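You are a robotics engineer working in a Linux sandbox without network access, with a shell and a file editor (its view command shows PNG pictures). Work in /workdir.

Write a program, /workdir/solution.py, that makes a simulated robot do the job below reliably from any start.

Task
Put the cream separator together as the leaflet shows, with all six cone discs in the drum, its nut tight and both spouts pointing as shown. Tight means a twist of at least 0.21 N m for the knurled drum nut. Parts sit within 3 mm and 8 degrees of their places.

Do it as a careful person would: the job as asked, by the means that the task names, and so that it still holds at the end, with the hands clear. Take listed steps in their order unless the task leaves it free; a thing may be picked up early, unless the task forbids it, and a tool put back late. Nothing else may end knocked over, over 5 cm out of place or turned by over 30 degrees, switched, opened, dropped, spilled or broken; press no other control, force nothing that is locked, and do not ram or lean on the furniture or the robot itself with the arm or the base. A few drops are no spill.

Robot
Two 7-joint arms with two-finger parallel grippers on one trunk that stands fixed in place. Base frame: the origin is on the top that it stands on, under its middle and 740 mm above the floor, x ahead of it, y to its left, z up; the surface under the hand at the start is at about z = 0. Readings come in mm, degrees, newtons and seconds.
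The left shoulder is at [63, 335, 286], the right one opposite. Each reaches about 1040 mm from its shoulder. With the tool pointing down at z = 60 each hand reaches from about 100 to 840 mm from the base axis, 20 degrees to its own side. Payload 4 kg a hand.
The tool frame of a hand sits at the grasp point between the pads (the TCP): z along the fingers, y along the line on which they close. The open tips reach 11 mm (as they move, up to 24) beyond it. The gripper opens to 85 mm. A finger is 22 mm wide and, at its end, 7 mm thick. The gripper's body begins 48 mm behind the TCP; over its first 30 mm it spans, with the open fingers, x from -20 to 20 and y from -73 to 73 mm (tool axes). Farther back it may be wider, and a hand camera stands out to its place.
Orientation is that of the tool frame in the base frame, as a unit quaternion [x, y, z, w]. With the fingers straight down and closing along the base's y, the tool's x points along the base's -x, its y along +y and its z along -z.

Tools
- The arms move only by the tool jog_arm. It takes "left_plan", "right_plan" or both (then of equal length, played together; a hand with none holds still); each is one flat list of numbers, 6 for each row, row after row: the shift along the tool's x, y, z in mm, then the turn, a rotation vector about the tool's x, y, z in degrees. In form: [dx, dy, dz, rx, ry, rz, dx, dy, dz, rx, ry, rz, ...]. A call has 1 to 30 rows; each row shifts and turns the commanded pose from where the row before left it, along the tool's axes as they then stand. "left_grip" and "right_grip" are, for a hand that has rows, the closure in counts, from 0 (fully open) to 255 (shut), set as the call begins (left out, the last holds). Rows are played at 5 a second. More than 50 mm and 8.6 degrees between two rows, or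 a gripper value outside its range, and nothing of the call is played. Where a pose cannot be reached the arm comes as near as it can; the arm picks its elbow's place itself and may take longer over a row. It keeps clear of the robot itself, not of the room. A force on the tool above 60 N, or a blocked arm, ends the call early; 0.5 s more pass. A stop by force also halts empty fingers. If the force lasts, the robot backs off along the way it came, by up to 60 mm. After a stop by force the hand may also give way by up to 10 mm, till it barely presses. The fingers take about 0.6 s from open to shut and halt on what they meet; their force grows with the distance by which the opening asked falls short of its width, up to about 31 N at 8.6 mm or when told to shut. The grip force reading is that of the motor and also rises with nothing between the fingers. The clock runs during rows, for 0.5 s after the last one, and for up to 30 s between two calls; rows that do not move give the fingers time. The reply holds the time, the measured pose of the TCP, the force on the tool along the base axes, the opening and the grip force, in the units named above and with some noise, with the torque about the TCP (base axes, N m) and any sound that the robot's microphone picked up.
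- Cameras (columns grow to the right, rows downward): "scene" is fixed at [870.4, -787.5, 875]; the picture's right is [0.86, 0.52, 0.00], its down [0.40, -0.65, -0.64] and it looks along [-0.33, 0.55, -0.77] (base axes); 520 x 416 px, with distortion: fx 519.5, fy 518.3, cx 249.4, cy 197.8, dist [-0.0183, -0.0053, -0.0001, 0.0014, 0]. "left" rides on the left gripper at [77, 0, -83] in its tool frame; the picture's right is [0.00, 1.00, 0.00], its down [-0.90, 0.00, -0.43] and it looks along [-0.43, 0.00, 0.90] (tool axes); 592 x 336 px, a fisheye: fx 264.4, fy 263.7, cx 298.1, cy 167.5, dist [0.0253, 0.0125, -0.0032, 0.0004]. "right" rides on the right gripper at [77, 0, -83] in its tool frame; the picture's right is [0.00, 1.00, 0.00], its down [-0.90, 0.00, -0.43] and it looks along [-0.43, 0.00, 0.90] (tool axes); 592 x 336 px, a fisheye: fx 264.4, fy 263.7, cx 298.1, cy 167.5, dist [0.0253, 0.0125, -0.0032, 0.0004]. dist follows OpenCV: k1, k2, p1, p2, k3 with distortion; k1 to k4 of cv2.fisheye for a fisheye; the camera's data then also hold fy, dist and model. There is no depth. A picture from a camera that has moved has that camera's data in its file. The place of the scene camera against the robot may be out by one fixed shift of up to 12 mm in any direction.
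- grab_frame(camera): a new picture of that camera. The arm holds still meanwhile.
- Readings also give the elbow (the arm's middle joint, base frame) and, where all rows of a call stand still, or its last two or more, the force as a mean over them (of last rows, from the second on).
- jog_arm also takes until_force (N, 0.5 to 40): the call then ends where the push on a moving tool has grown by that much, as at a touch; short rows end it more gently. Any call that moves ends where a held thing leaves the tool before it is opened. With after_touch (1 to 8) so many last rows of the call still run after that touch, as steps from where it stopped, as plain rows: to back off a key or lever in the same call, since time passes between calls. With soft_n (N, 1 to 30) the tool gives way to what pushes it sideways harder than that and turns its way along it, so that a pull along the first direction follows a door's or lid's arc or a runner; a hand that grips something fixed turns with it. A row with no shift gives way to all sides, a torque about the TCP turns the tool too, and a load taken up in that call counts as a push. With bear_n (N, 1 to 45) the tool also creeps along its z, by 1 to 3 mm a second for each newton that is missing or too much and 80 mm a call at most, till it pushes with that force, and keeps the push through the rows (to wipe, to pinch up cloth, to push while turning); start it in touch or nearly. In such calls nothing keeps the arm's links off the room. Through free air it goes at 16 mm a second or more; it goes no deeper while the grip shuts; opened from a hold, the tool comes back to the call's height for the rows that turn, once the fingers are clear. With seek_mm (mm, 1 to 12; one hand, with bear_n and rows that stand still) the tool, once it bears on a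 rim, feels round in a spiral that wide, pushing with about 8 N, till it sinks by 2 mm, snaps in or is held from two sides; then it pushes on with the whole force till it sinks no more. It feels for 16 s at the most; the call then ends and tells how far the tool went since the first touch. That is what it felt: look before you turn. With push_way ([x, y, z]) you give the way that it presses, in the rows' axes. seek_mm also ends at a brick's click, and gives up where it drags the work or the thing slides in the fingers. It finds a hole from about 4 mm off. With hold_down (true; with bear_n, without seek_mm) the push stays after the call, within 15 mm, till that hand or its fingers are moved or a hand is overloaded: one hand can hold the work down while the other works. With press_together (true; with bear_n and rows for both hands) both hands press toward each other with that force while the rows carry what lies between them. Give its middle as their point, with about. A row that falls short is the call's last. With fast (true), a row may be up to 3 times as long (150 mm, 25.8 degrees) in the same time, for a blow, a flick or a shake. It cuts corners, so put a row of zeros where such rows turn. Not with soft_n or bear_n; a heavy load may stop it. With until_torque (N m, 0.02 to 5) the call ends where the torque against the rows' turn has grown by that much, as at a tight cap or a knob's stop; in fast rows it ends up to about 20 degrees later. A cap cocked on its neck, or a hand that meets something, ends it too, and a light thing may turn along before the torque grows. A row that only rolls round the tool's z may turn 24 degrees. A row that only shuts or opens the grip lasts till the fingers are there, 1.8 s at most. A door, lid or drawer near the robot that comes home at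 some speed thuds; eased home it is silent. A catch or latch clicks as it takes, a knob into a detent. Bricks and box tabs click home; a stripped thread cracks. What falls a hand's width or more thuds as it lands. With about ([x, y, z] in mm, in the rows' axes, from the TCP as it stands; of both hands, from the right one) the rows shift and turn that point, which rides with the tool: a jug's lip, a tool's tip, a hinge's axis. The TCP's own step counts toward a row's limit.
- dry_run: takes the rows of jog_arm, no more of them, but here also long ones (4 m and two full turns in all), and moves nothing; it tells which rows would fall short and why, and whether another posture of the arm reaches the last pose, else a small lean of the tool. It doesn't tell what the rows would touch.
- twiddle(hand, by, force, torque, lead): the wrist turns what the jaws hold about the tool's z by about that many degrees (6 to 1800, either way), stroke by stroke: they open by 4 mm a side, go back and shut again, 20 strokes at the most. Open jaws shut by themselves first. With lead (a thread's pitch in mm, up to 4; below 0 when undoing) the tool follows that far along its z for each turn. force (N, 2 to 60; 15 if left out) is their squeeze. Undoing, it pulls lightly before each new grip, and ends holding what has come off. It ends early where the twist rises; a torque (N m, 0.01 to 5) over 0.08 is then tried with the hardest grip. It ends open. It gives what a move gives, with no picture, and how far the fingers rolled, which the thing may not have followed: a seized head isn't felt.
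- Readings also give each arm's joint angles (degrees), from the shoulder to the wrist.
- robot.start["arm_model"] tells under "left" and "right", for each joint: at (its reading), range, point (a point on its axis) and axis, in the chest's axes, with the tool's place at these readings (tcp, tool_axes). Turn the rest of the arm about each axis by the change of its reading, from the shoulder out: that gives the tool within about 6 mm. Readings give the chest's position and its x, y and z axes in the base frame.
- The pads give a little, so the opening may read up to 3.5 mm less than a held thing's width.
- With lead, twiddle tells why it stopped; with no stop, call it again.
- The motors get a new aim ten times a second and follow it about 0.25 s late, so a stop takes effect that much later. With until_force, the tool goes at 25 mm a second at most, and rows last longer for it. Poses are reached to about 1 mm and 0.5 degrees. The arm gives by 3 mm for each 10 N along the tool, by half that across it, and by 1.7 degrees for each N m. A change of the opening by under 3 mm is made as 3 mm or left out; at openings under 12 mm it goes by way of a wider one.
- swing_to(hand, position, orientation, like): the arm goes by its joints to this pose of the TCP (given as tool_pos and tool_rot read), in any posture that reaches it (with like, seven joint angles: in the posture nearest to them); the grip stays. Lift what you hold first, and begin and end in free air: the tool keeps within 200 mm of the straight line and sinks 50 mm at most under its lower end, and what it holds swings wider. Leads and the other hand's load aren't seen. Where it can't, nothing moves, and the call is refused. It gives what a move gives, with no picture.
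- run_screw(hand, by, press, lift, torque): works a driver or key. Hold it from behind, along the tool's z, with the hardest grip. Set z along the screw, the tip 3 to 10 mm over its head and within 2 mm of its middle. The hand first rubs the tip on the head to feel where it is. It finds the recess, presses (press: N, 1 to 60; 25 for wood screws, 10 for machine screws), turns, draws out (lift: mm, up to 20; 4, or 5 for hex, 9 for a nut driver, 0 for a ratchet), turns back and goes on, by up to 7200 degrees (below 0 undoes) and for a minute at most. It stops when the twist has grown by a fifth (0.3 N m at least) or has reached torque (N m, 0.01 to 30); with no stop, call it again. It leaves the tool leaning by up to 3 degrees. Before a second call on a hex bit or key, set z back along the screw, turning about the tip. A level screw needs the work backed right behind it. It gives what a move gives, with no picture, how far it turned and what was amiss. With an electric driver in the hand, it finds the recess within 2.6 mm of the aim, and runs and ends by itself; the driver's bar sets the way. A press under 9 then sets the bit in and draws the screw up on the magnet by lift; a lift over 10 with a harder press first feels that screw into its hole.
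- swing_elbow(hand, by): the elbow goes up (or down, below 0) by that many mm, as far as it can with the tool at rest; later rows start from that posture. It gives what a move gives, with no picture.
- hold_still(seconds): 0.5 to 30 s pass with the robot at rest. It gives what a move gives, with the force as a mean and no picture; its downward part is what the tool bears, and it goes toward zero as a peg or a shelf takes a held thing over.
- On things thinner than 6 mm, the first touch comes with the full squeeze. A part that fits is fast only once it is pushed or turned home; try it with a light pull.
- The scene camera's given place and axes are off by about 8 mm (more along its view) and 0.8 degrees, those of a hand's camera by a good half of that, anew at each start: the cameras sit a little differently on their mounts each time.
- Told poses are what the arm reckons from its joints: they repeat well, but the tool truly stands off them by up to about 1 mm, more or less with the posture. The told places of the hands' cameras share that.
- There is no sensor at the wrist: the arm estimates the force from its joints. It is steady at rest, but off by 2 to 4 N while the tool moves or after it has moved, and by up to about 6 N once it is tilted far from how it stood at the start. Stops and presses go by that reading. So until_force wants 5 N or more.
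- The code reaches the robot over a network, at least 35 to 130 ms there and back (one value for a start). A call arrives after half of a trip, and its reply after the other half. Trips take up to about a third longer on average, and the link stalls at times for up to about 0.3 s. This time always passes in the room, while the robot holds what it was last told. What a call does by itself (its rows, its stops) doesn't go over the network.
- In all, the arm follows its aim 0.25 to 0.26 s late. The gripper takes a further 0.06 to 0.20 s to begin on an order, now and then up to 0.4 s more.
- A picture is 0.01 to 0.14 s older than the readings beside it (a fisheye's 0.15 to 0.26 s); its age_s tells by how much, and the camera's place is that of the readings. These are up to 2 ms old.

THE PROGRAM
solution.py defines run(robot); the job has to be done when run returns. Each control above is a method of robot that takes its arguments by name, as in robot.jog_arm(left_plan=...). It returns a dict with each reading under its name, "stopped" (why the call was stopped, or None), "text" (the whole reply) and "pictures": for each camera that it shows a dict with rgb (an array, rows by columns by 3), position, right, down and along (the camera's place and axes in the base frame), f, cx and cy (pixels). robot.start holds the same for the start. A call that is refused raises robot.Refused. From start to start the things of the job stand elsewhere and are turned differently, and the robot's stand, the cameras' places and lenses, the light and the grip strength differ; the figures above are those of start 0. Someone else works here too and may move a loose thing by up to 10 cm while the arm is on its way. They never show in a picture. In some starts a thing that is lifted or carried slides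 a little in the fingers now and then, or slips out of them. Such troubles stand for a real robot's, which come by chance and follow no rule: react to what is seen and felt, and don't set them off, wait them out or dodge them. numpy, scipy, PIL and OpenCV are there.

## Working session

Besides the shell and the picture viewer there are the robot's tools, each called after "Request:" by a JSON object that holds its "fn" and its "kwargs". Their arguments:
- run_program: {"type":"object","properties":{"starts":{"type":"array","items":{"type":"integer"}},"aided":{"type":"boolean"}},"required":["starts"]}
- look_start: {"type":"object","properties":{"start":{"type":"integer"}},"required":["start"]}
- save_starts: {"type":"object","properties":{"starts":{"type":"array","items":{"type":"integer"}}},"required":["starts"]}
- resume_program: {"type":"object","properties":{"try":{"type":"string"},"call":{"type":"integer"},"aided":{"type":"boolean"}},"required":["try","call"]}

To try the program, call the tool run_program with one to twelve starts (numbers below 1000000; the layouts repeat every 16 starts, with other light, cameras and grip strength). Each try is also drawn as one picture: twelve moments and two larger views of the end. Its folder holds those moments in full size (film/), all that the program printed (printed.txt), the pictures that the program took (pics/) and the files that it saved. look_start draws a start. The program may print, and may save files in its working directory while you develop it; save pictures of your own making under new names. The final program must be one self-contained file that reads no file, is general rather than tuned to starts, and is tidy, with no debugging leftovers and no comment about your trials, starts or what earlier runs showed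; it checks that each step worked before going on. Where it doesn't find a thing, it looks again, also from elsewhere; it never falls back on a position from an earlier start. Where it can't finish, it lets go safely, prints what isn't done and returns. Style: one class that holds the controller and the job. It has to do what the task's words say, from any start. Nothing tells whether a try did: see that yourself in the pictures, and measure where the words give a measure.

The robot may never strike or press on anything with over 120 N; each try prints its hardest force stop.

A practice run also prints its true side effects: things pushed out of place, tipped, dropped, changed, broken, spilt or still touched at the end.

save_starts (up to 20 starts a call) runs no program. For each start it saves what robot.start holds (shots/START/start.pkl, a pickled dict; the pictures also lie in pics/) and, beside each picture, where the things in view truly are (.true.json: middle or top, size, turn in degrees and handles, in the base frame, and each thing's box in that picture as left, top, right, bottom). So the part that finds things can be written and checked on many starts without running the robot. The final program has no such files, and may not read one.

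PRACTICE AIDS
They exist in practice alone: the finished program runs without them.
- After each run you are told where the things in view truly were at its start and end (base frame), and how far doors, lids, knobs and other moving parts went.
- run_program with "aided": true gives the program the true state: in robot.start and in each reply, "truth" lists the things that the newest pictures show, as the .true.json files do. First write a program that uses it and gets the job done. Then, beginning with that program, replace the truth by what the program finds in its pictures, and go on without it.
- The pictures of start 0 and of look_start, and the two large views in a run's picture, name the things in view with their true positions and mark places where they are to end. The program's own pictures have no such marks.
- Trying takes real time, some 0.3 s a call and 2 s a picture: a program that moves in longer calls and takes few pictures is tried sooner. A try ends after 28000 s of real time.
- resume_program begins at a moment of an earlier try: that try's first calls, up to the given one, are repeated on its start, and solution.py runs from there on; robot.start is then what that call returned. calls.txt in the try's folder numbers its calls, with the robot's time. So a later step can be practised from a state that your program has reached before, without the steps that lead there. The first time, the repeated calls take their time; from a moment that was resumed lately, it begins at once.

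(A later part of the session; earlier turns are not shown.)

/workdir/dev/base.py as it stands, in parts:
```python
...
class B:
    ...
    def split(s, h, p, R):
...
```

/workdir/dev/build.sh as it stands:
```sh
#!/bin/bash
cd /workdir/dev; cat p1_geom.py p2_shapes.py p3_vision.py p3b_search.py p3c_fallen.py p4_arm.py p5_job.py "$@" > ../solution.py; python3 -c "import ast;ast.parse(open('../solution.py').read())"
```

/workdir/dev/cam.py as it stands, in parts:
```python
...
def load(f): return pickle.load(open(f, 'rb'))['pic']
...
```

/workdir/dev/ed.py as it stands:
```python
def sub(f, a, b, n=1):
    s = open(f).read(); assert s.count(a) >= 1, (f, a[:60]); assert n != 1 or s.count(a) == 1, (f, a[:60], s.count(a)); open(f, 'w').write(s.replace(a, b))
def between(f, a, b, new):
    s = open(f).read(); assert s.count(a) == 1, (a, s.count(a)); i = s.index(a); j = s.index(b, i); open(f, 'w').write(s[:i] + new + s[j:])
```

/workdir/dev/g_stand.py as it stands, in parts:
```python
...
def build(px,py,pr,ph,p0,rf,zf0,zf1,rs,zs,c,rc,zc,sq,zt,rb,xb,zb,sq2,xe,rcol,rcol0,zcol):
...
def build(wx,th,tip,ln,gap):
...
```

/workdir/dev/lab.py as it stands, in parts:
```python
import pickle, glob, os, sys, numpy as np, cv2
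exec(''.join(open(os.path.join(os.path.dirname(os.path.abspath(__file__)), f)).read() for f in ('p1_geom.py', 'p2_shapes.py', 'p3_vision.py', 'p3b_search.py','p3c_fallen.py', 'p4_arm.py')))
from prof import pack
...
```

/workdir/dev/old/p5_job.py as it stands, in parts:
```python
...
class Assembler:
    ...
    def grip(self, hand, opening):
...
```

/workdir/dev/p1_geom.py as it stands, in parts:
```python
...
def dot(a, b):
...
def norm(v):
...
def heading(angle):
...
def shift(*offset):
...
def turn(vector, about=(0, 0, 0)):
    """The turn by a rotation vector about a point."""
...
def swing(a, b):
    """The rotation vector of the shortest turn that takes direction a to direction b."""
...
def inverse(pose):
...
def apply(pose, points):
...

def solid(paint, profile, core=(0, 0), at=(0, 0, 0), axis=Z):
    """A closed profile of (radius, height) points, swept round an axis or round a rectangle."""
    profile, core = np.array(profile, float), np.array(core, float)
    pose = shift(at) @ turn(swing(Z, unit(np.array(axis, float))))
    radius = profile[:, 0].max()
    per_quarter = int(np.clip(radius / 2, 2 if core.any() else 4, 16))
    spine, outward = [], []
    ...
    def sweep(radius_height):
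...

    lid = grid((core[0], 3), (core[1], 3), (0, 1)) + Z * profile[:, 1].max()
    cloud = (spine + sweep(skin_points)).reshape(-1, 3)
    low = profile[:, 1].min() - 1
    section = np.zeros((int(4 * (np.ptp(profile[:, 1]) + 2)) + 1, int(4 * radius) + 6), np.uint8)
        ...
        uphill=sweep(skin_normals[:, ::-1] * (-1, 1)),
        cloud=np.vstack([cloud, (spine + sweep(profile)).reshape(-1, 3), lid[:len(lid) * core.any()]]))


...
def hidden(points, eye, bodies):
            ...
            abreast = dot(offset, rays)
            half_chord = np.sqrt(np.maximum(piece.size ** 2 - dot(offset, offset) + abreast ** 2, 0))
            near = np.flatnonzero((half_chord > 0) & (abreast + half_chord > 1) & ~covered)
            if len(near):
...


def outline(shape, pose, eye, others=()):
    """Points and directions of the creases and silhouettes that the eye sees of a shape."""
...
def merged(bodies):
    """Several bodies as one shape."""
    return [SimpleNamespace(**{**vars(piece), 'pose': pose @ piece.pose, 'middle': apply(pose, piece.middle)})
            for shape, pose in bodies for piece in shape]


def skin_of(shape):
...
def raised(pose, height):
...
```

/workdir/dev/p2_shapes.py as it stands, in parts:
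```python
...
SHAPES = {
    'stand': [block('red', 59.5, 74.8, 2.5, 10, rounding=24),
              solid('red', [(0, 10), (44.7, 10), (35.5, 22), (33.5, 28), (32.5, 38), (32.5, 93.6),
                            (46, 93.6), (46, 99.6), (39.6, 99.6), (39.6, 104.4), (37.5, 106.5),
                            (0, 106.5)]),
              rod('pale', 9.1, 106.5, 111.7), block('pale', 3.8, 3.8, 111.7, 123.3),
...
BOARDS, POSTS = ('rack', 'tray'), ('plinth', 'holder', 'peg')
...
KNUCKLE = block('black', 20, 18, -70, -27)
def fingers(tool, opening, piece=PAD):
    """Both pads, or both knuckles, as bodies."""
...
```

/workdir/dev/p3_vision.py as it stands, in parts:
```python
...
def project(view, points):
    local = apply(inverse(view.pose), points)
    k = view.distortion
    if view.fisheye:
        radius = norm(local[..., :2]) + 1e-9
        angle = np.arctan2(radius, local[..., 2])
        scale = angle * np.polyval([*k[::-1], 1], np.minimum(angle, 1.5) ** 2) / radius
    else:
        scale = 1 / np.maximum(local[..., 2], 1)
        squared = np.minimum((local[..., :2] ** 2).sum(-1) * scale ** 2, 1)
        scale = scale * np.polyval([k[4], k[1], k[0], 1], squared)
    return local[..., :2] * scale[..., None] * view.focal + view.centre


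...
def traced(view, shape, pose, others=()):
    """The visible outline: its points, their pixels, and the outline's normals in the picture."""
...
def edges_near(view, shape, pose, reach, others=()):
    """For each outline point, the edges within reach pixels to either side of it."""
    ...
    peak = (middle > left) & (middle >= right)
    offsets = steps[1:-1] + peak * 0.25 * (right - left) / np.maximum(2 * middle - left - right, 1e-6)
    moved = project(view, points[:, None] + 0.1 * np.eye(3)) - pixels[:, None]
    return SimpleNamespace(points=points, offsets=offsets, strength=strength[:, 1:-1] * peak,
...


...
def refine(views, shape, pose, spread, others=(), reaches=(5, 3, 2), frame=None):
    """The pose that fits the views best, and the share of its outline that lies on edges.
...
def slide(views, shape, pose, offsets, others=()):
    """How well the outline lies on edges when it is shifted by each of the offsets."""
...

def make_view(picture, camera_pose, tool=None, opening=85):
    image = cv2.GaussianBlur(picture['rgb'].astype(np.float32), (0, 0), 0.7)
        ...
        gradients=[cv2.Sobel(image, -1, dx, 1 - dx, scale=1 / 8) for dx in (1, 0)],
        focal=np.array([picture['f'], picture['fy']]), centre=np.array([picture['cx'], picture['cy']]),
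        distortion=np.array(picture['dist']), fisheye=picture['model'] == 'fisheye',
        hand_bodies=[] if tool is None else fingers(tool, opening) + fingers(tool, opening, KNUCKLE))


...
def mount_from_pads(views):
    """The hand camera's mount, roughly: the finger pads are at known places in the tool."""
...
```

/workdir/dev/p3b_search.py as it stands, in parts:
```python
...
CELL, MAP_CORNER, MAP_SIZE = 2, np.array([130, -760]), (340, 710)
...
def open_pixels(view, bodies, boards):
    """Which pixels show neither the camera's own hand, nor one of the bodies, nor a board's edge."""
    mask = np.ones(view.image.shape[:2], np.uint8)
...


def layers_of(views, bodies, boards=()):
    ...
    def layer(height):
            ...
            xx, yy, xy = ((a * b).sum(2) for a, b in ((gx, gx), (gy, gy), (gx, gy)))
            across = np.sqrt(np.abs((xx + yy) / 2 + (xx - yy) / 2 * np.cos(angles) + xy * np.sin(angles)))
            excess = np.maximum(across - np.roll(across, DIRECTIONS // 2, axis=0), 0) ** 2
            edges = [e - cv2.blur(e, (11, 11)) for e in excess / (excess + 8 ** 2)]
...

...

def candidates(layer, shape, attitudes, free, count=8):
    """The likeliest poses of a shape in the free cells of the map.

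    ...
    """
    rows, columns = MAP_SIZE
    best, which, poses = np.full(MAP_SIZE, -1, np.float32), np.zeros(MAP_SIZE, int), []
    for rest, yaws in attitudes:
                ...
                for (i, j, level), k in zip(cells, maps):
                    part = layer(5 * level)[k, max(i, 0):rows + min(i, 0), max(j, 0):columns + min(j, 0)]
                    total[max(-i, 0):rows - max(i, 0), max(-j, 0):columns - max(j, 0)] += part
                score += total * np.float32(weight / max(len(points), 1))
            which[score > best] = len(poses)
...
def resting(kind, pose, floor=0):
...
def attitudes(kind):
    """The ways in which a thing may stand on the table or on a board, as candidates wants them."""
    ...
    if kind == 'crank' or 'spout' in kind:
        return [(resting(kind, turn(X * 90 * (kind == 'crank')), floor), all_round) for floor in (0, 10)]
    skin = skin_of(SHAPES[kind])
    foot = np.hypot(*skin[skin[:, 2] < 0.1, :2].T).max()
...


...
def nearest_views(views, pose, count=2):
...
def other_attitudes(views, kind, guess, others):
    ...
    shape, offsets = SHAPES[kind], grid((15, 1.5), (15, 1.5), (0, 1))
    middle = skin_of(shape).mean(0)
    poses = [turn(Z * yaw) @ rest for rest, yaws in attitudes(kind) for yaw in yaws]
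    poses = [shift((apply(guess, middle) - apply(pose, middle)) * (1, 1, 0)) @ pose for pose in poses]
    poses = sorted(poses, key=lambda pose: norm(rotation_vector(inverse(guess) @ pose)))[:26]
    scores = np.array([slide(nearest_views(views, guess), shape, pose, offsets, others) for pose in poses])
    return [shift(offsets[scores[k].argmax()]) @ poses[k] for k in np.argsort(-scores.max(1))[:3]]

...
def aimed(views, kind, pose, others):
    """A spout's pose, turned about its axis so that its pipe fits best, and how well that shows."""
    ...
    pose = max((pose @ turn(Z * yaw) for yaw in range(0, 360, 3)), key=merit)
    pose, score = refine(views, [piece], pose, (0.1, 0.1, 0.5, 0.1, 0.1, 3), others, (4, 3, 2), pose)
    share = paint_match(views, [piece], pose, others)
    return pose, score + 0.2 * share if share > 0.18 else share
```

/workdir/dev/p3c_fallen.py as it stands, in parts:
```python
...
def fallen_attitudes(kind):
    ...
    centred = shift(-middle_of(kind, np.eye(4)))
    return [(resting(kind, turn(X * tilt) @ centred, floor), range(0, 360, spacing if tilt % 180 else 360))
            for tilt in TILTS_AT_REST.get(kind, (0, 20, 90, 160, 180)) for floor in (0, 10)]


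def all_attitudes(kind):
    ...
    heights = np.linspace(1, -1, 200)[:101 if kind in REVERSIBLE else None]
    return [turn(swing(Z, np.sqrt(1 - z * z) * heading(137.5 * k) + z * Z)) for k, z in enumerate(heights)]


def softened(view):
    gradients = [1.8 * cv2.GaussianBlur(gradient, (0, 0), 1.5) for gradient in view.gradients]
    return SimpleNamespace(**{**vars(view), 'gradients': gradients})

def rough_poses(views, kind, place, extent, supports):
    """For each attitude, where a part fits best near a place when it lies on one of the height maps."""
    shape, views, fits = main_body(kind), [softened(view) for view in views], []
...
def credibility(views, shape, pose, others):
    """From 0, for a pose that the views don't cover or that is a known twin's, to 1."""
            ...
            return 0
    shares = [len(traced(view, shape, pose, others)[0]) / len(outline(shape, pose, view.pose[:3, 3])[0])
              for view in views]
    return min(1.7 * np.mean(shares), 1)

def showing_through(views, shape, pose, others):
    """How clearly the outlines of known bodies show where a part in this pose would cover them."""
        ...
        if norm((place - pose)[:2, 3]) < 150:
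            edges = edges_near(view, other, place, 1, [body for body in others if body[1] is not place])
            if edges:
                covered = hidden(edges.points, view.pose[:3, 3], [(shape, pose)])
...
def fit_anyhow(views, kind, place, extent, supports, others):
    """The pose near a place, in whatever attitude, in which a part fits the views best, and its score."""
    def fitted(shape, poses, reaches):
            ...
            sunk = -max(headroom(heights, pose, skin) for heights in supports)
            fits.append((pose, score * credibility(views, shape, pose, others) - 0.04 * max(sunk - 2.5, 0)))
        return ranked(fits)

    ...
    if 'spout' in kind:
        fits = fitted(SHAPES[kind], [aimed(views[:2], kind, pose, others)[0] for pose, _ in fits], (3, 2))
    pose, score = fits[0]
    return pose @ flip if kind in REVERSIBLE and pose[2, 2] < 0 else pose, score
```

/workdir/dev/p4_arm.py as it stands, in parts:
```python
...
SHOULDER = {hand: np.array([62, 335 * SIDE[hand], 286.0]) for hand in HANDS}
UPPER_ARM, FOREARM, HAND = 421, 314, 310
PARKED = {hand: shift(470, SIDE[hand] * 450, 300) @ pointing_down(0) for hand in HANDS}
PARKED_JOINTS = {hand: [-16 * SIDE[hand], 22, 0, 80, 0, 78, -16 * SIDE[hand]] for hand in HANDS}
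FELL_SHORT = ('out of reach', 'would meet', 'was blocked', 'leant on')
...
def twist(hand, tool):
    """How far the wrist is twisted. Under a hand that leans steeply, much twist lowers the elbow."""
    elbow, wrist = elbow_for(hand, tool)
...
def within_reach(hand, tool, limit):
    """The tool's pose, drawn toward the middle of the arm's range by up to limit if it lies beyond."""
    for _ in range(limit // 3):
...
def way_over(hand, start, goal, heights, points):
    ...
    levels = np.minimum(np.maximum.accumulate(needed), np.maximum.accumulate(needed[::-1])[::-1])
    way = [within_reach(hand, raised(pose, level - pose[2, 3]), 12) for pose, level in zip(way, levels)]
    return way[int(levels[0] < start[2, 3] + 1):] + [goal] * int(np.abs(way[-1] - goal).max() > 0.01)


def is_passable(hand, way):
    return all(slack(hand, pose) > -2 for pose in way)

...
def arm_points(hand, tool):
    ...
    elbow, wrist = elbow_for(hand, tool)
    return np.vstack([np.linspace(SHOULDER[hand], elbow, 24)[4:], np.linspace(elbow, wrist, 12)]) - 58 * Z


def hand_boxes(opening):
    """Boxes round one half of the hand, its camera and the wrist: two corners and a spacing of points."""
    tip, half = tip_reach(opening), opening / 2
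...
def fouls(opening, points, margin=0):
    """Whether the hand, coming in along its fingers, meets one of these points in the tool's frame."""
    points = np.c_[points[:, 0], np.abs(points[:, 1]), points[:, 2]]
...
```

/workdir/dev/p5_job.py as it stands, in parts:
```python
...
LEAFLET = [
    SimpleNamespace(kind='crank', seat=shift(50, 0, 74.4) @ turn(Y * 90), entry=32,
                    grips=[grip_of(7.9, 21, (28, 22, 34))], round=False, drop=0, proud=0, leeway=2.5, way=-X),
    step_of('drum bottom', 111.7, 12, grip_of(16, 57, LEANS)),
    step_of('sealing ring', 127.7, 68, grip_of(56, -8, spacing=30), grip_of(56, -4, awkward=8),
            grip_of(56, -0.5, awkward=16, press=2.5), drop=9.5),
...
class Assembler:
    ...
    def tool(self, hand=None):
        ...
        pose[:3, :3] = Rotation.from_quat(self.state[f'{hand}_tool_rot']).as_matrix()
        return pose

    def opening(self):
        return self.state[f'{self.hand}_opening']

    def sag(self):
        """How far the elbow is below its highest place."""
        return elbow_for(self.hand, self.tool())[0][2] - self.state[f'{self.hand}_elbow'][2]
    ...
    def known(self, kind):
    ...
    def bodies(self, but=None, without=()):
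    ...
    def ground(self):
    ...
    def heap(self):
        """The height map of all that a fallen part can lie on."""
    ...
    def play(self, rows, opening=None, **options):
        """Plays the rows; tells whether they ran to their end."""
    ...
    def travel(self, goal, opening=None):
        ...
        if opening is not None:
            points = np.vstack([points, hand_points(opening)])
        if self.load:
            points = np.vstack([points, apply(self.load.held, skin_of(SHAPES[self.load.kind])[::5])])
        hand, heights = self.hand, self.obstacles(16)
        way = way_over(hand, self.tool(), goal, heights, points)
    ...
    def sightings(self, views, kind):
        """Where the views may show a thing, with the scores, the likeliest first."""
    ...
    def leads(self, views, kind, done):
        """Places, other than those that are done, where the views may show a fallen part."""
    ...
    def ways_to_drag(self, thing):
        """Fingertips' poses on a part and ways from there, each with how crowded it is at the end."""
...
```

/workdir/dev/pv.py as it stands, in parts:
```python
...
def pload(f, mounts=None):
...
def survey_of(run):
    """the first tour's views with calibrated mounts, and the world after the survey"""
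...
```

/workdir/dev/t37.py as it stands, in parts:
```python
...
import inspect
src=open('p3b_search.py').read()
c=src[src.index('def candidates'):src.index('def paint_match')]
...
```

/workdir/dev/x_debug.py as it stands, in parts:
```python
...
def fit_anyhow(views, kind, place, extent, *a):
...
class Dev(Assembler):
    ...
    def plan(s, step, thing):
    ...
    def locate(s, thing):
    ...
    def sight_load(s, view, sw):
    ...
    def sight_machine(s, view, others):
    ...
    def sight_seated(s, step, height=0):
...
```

```bash
cd /workdir/dev; export OMP_NUM_THREADS=1 OPENBLAS_NUM_THREADS=1
cat > same.py <<'EOF'
"""prints fingerprints of the vision and planning code on recorded data (to compare two versions)"""
exec(open('/workdir/dev/pv.py').read().split("if __name__")[0])
import io, contextlib, hashlib
def fp(*a): return hashlib.md5(np.round(np.concatenate([np.ravel(x) for x in a]).astype(float),4).tobytes()).hexdigest()[:8]
out=sys.stdout; sys.stdout=io.StringIO()
def P(*a): print(*a,file=out,flush=True)
views,b=survey_of('049_start114')
for kind in ('stand','full rack','crank','cream spout','drum nut'):
    b.things=[t for t in b.things if t.kind!=kind]
    f=b.sightings(views,kind); P(kind,fp(*f[0]))
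P(fp(mount_from_pads(views[:3])))
V=[pload(f) for f in sorted(glob.glob('/workdir/runs/053_start143/p*.pkl')) if 100<=int(os.path.basename(f)[1:5])<=104]
b=V[-1][1]; vs=[v for v,_ in V]; o=b.bodies(without=BOARDS)
for kind in ('drum bottom','cream spout','crank'):
    p,s=fit_anyhow(vs,kind,np.array([656,-304,45.]),10,[b.ground(),b.heap()],o); P(kind,fp(p,s,showing_through(vs,SHAPES[kind],p,o)))
b.fitted=LEAFLET[:1]
p,s=fit_anyhow(vs,'drum bottom',np.array([656,-304,45.]),10,[b.ground(),b.heap()],o)
th=SimpleNamespace(kind='drum bottom',pose=p,fallen=True); b.things.insert(0,th); b.tried=[]
P('drag',fp([x[0] for x in b.ways_to_drag(th)] or [0])); pl=b.plan(LEAFLET[1],th); P('plan',fp(pl.merit,pl.grasp,pl.back))
P('leads',fp([0],*list(b.leads(vs,'drum bottom',[]))))
for f in sorted(glob.glob('/workdir/runs/049_start114/p*.pkl'))[13::4]:
    v,b=pload(f); b.look=lambda: v; b.view_of_stand=lambda t: v; b.robot=SimpleNamespace(last={}); b.pname=''; r=[]
    step=[s for s in LEAFLET if s.kind==b.tag]
    try:
        if b.load: r=[b.sight_load(v,3),b.load.held,b.sight_machine(v,[]),b.stand]
        elif b.released: r=[b.sight_seated(LEAFLET[b.count])]
        elif step: th=b.known(b.tag); r=[b.locate(th),th.pose]
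    except RuntimeError as e: r=[len(str(e))]
    P(v.name,fp([0],*r))
EOF
cat > same.sh <<'EOF'
#!/bin/bash
cd /workdir/dev; export OMP_NUM_THREADS=1 OPENBLAS_NUM_THREADS=1
python3 same.py > /tmp/same_$1.txt 2>&1 &
./build.sh x_debug.py r_all.py; python3 mock.py 6 > /tmp/m_$1.txt; sed 's/cpu=[0-9]*//' /tmp/mock/log.txt >> /tmp/m_$1.txt
./build.sh x_debug.py e21.py
for k in 0 1 2 3; do python3 mock2.py 6 $k >> /tmp/m_$1.txt 2>&1; sed 's/cpu=[0-9]*//' /tmp/mock/log.txt >> /tmp/m_$1.txt; done
wait
EOF
chmod +x same.sh; time ./same.sh a; cat /tmp/same_a.txt; wc -l /tmp/m_a.txt; grep "fitted;" /tmp/m_a.txt | cut -c1-200
```

```text
stand a389dd0d
full rack f4f773eb
crank 196f6be2
cream spout e6ea6e31
drum nut 31e3e761
423c5713
drum bottom 0b94e083
cream spout c829d8b0
crank 1233b9fe
drag 02500859
plan 71a969a8
leads 19b109e1
p0032_r_survey 7dea362b
p0050_l_crank bcd59a5e
p0070_r_sealing_ring face2464
p0097_r_cone_disc d8bf1981
p0117_r_cone_disc 27cadd68
p0137_r_cone_disc b9b3a5ec
p0153_r_cone_disc 50fc452f
p0176_r_cone_disc 15e23566
p0196_r_drum_hood bc6c15e0
p0262_r_drum_nut 4d341b52
p0283_r_skim_milk_spout b02e5b3e
p0303_r_cream_spout 0dd25bbc
p0323_r_float c827b5b3
p0345_r_milk_tank d53e09a4
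p0361_r_tap d59d9149
590 /tmp/m_a.txt
17 fitted; finished ; t 449.4000000000001 ['skim milk spout needed another grip.']
2 fitted; finished ; t 351.80000000000024 ['part was dropped on purpose.', 'and can take the crank as it lies.', 'crank needed another grip.', 'part was dropped on purpose.', 'part was dropped on purp
0 fitted; finished ; t 67.39999999999999 ['part was dropped on purpose.', ' index out of range.']
2 fitted; finished ; t 293.60000000000025 ['part was dropped on purpose.', 'part was dropped on purpose.', 'part was dropped on purpose.', 'sealing ring is nowhere to be seen.']
0 fitted; finished ; t 67.39999999999999 ['part was dropped on purpose.', ' index out of range.']
real	1m37.973s
user	2m11.928s
sys	0m2.163s
```

```bash
cd /workdir/dev; cat > tidy1.py <<'EOF'
from ed import sub
f='p1_geom.py'
sub(f,'''    cloud = (spine + sweep(skin_points)).reshape(-1, 3)
''','''    cloud = [(spine + sweep(points)).reshape(-1, 3) for points in (skin_points, profile)]
''')
sub(f,'''        cloud=np.vstack([cloud, (spine + sweep(profile)).reshape(-1, 3), lid[:len(lid) * core.any()]]))''',
'''        cloud=np.vstack([*cloud, lid] if core.any() else cloud))''')
sub(f,'''            half_chord = np.sqrt(np.maximum(piece.size ** 2 - dot(offset, offset) + abreast ** 2, 0))
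''','''            half_chord = np.sqrt((piece.size ** 2 - dot(offset, offset) + abreast ** 2).clip(0))
''')
sub(f,'''    return [SimpleNamespace(**{**vars(piece), 'pose': pose @ piece.pose, 'middle': apply(pose, piece.middle)})
''','''    return [changed(piece, pose=pose @ piece.pose, middle=apply(pose, piece.middle))
''')
sub(f,'''def solid(paint, profile''','''def changed(record, **fields):
    return SimpleNamespace(**{**vars(record), **fields})


def solid(paint, profile''')

f='p3_vision.py'
sub(f,'''    offsets = steps[1:-1] + peak * 0.25 * (right - left) / np.maximum(2 * middle - left - right, 1e-6)
''','''    curvature = np.maximum(2 * middle - left - right, 1e-6)
    offsets = steps[1:-1] + peak * 0.25 * (right - left) / curvature
''')
sub(f,'''def make_view(picture, camera_pose, tool=None, opening=85):''','''def make_view(picture, camera_pose, tool, opening):''')
sub(f,'''        focal=np.array([picture['f'], picture['fy']]), centre=np.array([picture['cx'], picture['cy']]),
        distortion=np.array(picture['dist']), fisheye=picture['model'] == 'fisheye',
        hand_bodies=[] if tool is None else fingers(tool, opening) + fingers(tool, opening, KNUCKLE))
''','''        focal=np.array([picture['f'], picture['fy']]), distortion=np.array(picture['dist']),
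        centre=np.array([picture['cx'], picture['cy']]),
        hand_bodies=fingers(tool, opening) + fingers(tool, opening, KNUCKLE))
''')
sub(f,'''    local = apply(inverse(view.pose), points)
    k = view.distortion
    if view.fisheye:
        radius = norm(local[..., :2]) + 1e-9
        angle = np.arctan2(radius, local[..., 2])
        scale = angle * np.polyval([*k[::-1], 1], np.minimum(angle, 1.5) ** 2) / radius
    else:
        scale = 1 / np.maximum(local[..., 2], 1)
        squared = np.minimum((local[..., :2] ** 2).sum(-1) * scale ** 2, 1)
        scale = scale * np.polyval([k[4], k[1], k[0], 1], squared)
''','''    """The pixels of points in the picture of a hand's fisheye camera."""
    local = apply(inverse(view.pose), points)
    radius = norm(local[..., :2]) + 1e-9
    angle = np.arctan2(radius, local[..., 2])
    scale = angle * np.polyval([*view.distortion[::-1], 1], np.minimum(angle, 1.5) ** 2) / radius
''')
sub(f,'''    return pose



def without_hand(view):
    return SimpleNamespace(**{**vars(view), 'hand_bodies': []})
''','''    return pose


def without_hand(view):
    return changed(view, hand_bodies=[])
''')

f='p3b_search.py'
sub(f,'''    """Which pixels show neither the camera's own hand, nor one of the bodies, nor a board's edge."""''',
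'''    """Which pixels show neither the camera's own hand, nor a body, nor a board's edge."""''')
sub(f,'''            across = np.sqrt(np.abs((xx + yy) / 2 + (xx - yy) / 2 * np.cos(angles) + xy * np.sin(angles)))
''','''            squared = (xx + yy) / 2 + (xx - yy) / 2 * np.cos(angles) + xy * np.sin(angles)
            across = np.sqrt(np.abs(squared))
''')
sub(f,'''                    part = layer(5 * level)[k, max(i, 0):rows + min(i, 0), max(j, 0):columns + min(j, 0)]
                    total[max(-i, 0):rows - max(i, 0), max(-j, 0):columns - max(j, 0)] += part
''','''                    total[overlap(-i, -j)] += layer(5 * level)[k][overlap(i, j)]
''')
sub(f,'''    rows, columns = MAP_SIZE
    best, which''','''    best, which''')
sub(f,'''def candidates(layer''','''def overlap(*offset):
    """The part of the map that is still on it after a shift back by so many cells."""
    return tuple(slice(max(k, 0), size + min(k, 0)) for k, size in zip(offset, MAP_SIZE))


def candidates(layer''')
sub(f,'''        return [(resting(kind, turn(X * 90 * (kind == 'crank')), floor), all_round) for floor in (0, 10)]
''','''        lying = turn(X * 90 * (kind == 'crank'))
        return [(resting(kind, lying, floor), all_round) for floor in (0, 10)]
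''')
sub(f,'''    middle = skin_of(shape).mean(0)
    poses = [turn(Z * yaw) @ rest for rest, yaws in attitudes(kind) for yaw in yaws]
    poses = [shift((apply(guess, middle) - apply(pose, middle)) * (1, 1, 0)) @ pose for pose in poses]
''','''    middle, nearest = skin_of(shape).mean(0), nearest_views(views, guess)
    poses = [turn(Z * yaw) @ rest for rest, yaws in attitudes(kind) for yaw in yaws]
    poses = [shift(apply(guess - pose, middle) * (1, 1, 0)) @ pose for pose in poses]
''')
sub(f,'''slide(nearest_views(views, guess), shape, pose, offsets, others) for''','''slide(nearest, shape, pose, offsets, others) for''')
sub(f,'''    pose, score = refine(views, [piece], pose, (0.1, 0.1, 0.5, 0.1, 0.1, 3), others, (4, 3, 2), pose)
''','''    spread = (0.1, 0.1, 0.5, 0.1, 0.1, 3)
    pose, score = refine(views, [piece], pose, spread, others, (4, 3, 2), pose)
''')

f='p3c_fallen.py'
sub(f,'''    return [(resting(kind, turn(X * tilt) @ centred, floor), range(0, 360, spacing if tilt % 180 else 360))
''','''    return [(resting(kind, turn(X * tilt) @ centred, floor),
             range(0, 360, spacing if tilt % 180 else 360))
''')
sub(f,'''    return [turn(swing(Z, np.sqrt(1 - z * z) * heading(137.5 * k) + z * Z)) for k, z in enumerate(heights)]
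''','''    return [turn(swing(Z, np.sqrt(1 - z * z) * heading(137.5 * k) + z * Z))
            for k, z in enumerate(heights)]
''')
sub(f,'''    return SimpleNamespace(**{**vars(view), 'gradients': gradients})''','''    return changed(view, gradients=gradients)''')
sub(f,'''"""For each attitude, where a part fits best near a place when it lies on one of the height maps."""''',
'''"""For each attitude, where a part fits best near a place, lying on one of the height maps."""''')
sub(f,'''    shares = [len(traced(view, shape, pose, others)[0]) / len(outline(shape, pose, view.pose[:3, 3])[0])
              for view in views]
''','''    shares = [len(traced(view, shape, pose, others)[0])
              / len(outline(shape, pose, view.pose[:3, 3])[0]) for view in views]
''')
sub(f,'''            edges = edges_near(view, other, place, 1, [body for body in others if body[1] is not place])
''','''            rest = [body for body in others if body[1] is not place]
            edges = edges_near(view, other, place, 1, rest)
''')
sub(f,'''"""The pose near a place, in whatever attitude, in which a part fits the views best, and its score."""''',
'''"""The pose near a place, in any attitude, in which a part fits best, and its score."""''')
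sub(f,'''            fits.append((pose, score * credibility(views, shape, pose, others) - 0.04 * max(sunk - 2.5, 0)))
''','''            score *= credibility(views, shape, pose, others)
            fits.append((pose, score - 0.04 * max(sunk - 2.5, 0)))
''')
sub(f,'''        fits = fitted(SHAPES[kind], [aimed(views[:2], kind, pose, others)[0] for pose, _ in fits], (3, 2))
''','''        poses = [aimed(views[:2], kind, pose, others)[0] for pose, _ in fits]
        fits = fitted(SHAPES[kind], poses, (3, 2))
''')

f='p4_arm.py'
sub(f,'''"""How far the wrist is twisted. Under a hand that leans steeply, much twist lowers the elbow."""''',
'''"""How far the wrist is twisted. Under a steep lean, much twist lowers the elbow."""''')
sub(f,'''"""The tool's pose, drawn toward the middle of the arm's range by up to limit if it lies beyond."""''',
'''"""The tool's pose, drawn into the arm's range by up to limit if it lies beyond."""''')
sub(f,'''    way = [within_reach(hand, raised(pose, level - pose[2, 3]), 12) for pose, level in zip(way, levels)]
    return way[int(levels[0] < start[2, 3] + 1):] + [goal] * int(np.abs(way[-1] - goal).max() > 0.01)
''','''    way = [within_reach(hand, raised(pose, level - pose[2, 3]), 12)
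           for pose, level in zip(way, levels)]
    if np.abs(way[-1] - goal).max() > 0.01:
        way.append(goal)
    return way[1:] if levels[0] < start[2, 3] + 1 else way
''')
sub(f,'''    return np.vstack([np.linspace(SHOULDER[hand], elbow, 24)[4:], np.linspace(elbow, wrist, 12)]) - 58 * Z
''','''    upper, lower = np.linspace(SHOULDER[hand], elbow, 24)[4:], np.linspace(elbow, wrist, 12)
    return np.vstack([upper, lower]) - 58 * Z
''')
sub(f,'''"""Boxes round one half of the hand, its camera and the wrist: two corners and a spacing of points."""''',
'''"""Boxes round one half of the hand, camera and wrist: two corners and a spacing of points."""''')
sub(f,'''    points = np.vstack([
        np.stack(np.meshgrid(*(np.linspace(a, b, int((b - a) / step) + 2) for a, b in zip(low, high))),
                 -1).reshape(-1, 3) for low, high, step in hand_boxes(opening)])
''','''    boxes = ([np.linspace(a, b, int((b - a) / step) + 2) for a, b in zip(low, high)]
             for low, high, step in hand_boxes(opening))
    points = np.vstack([np.stack(np.meshgrid(*axes), -1).reshape(-1, 3) for axes in boxes])
''')
sub(f,'''"""Whether the hand, coming in along its fingers, meets one of these points in the tool's frame."""''',
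'''"""Whether the hand, coming in along its fingers, meets one of these points in its frame."""''')
sub(f,'''def hand_boxes(opening):''','''def opened(grip, play=12):
    """An opening of the fingers that leaves a gripped part so much play."""
    return min(grip.width + play, WIDEST)


def hand_boxes(opening):''')
sub(f,'''UPPER_ARM, FOREARM, HAND = 421, 314, 310
''','''UPPER_ARM, FOREARM, HAND = 421, 314, 310
WIDEST, MM_PER_COUNT = 85.3, 0.3345
''')
EOF
python3 tidy1.py; grep -n "85\.3\|0\.3345" p5_job.py | cut -c1-140; grep -n "make_view\|fisheye" *.py | grep -v "^p3_vis" | cut -c1-120 | head; for f in p1_geom.py p2_shapes.py p3_vision.py p3b_search.py p3c_fallen.py p4_arm.py p5_job.py; do echo "$f: $(head -3 $f | cut -c1-20 | tr '\n' '|') ... $(tail -c 30 $f | tr '\n' '|')"; done
```

```text
128:                    if not any(fouls(min(grip.width + play, 85.3), points) for play in (3, 9, 18)):
265:            options[f'{self.hand}_grip'] = int(np.clip(round((85.3 - opening) / 0.3345), 0, 255))
388:                self.travel(tool, 85.3)
741:            tool, up, wide = thing.pose @ grasp, thing.pose[:3, :3] @ way, min(grip.width + play, 85.3)
778:            wide = min(grip.width + play, 85.3)
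959:        points = hand_points(min(self.load.grip.width + 12, 85.3))
997:        self.set_fingers(min(self.load.grip.width + 12, 85.3))
1123:        point, opening = Z * load.grip.tips, min(load.grip.width + 12, 85.3)
cam.py:7:    if P['model'] == 'fisheye':
cam.py:18:    if P['model'] == 'fisheye': n = cv2.fisheye.undistortPoints(uv, K(P), np.array(P['dist'], float))
lab.py:8:    v = make_view(d['pic'], tool @ mount, tool, d['read'][h + '_opening']); v.rgb = d['pic']['rgb']; v.name = o
p5_job.py:377:        view = make_view(picture, tool @ self.mount[self.hand], tool, self.opening())
pv.py:8:    v=make_view(d['pic'],tool@(mounts or b.mount)[h],tool,d['read'][h+'_opening']); v.rgb=d['pic']['rgb']; v.nam
tidy1.py:25:sub(f,'''def make_view(picture, camera_pose, tool=None, opening=85):''','''def make_view(picture, camera_pos
tidy1.py:27:        distortion=np.array(picture['dist']), fisheye=picture['model'] == 'fisheye',
tidy1.py:35:    if view.fisheye:
tidy1.py:43:''','''    """The pixels of points in the picture of a hand's fisheye camera."""
p1_geom.py: """Assembles the cre||Every part is descri| ... ls[chosen] @ frame[:3, :3].T||
p2_shapes.py: |# ------------------|| ... ening))) for side in (-1, 1)]|
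p3_vision.py: |# ------------------|| ... [6:])|    return mount, stand|
p3b_search.py: |# ------------------|| ... re if share > 0.18 else share|
p3c_fallen.py: ||# ------------------| ... se[2, 2] < 0 else pose, score|
p4_arm.py: |# ------------------|| ... ome, 3) for play in (0, 12)))|
p5_job.py: |# ------------------|| ... ):|    Assembler(robot).run()|
```

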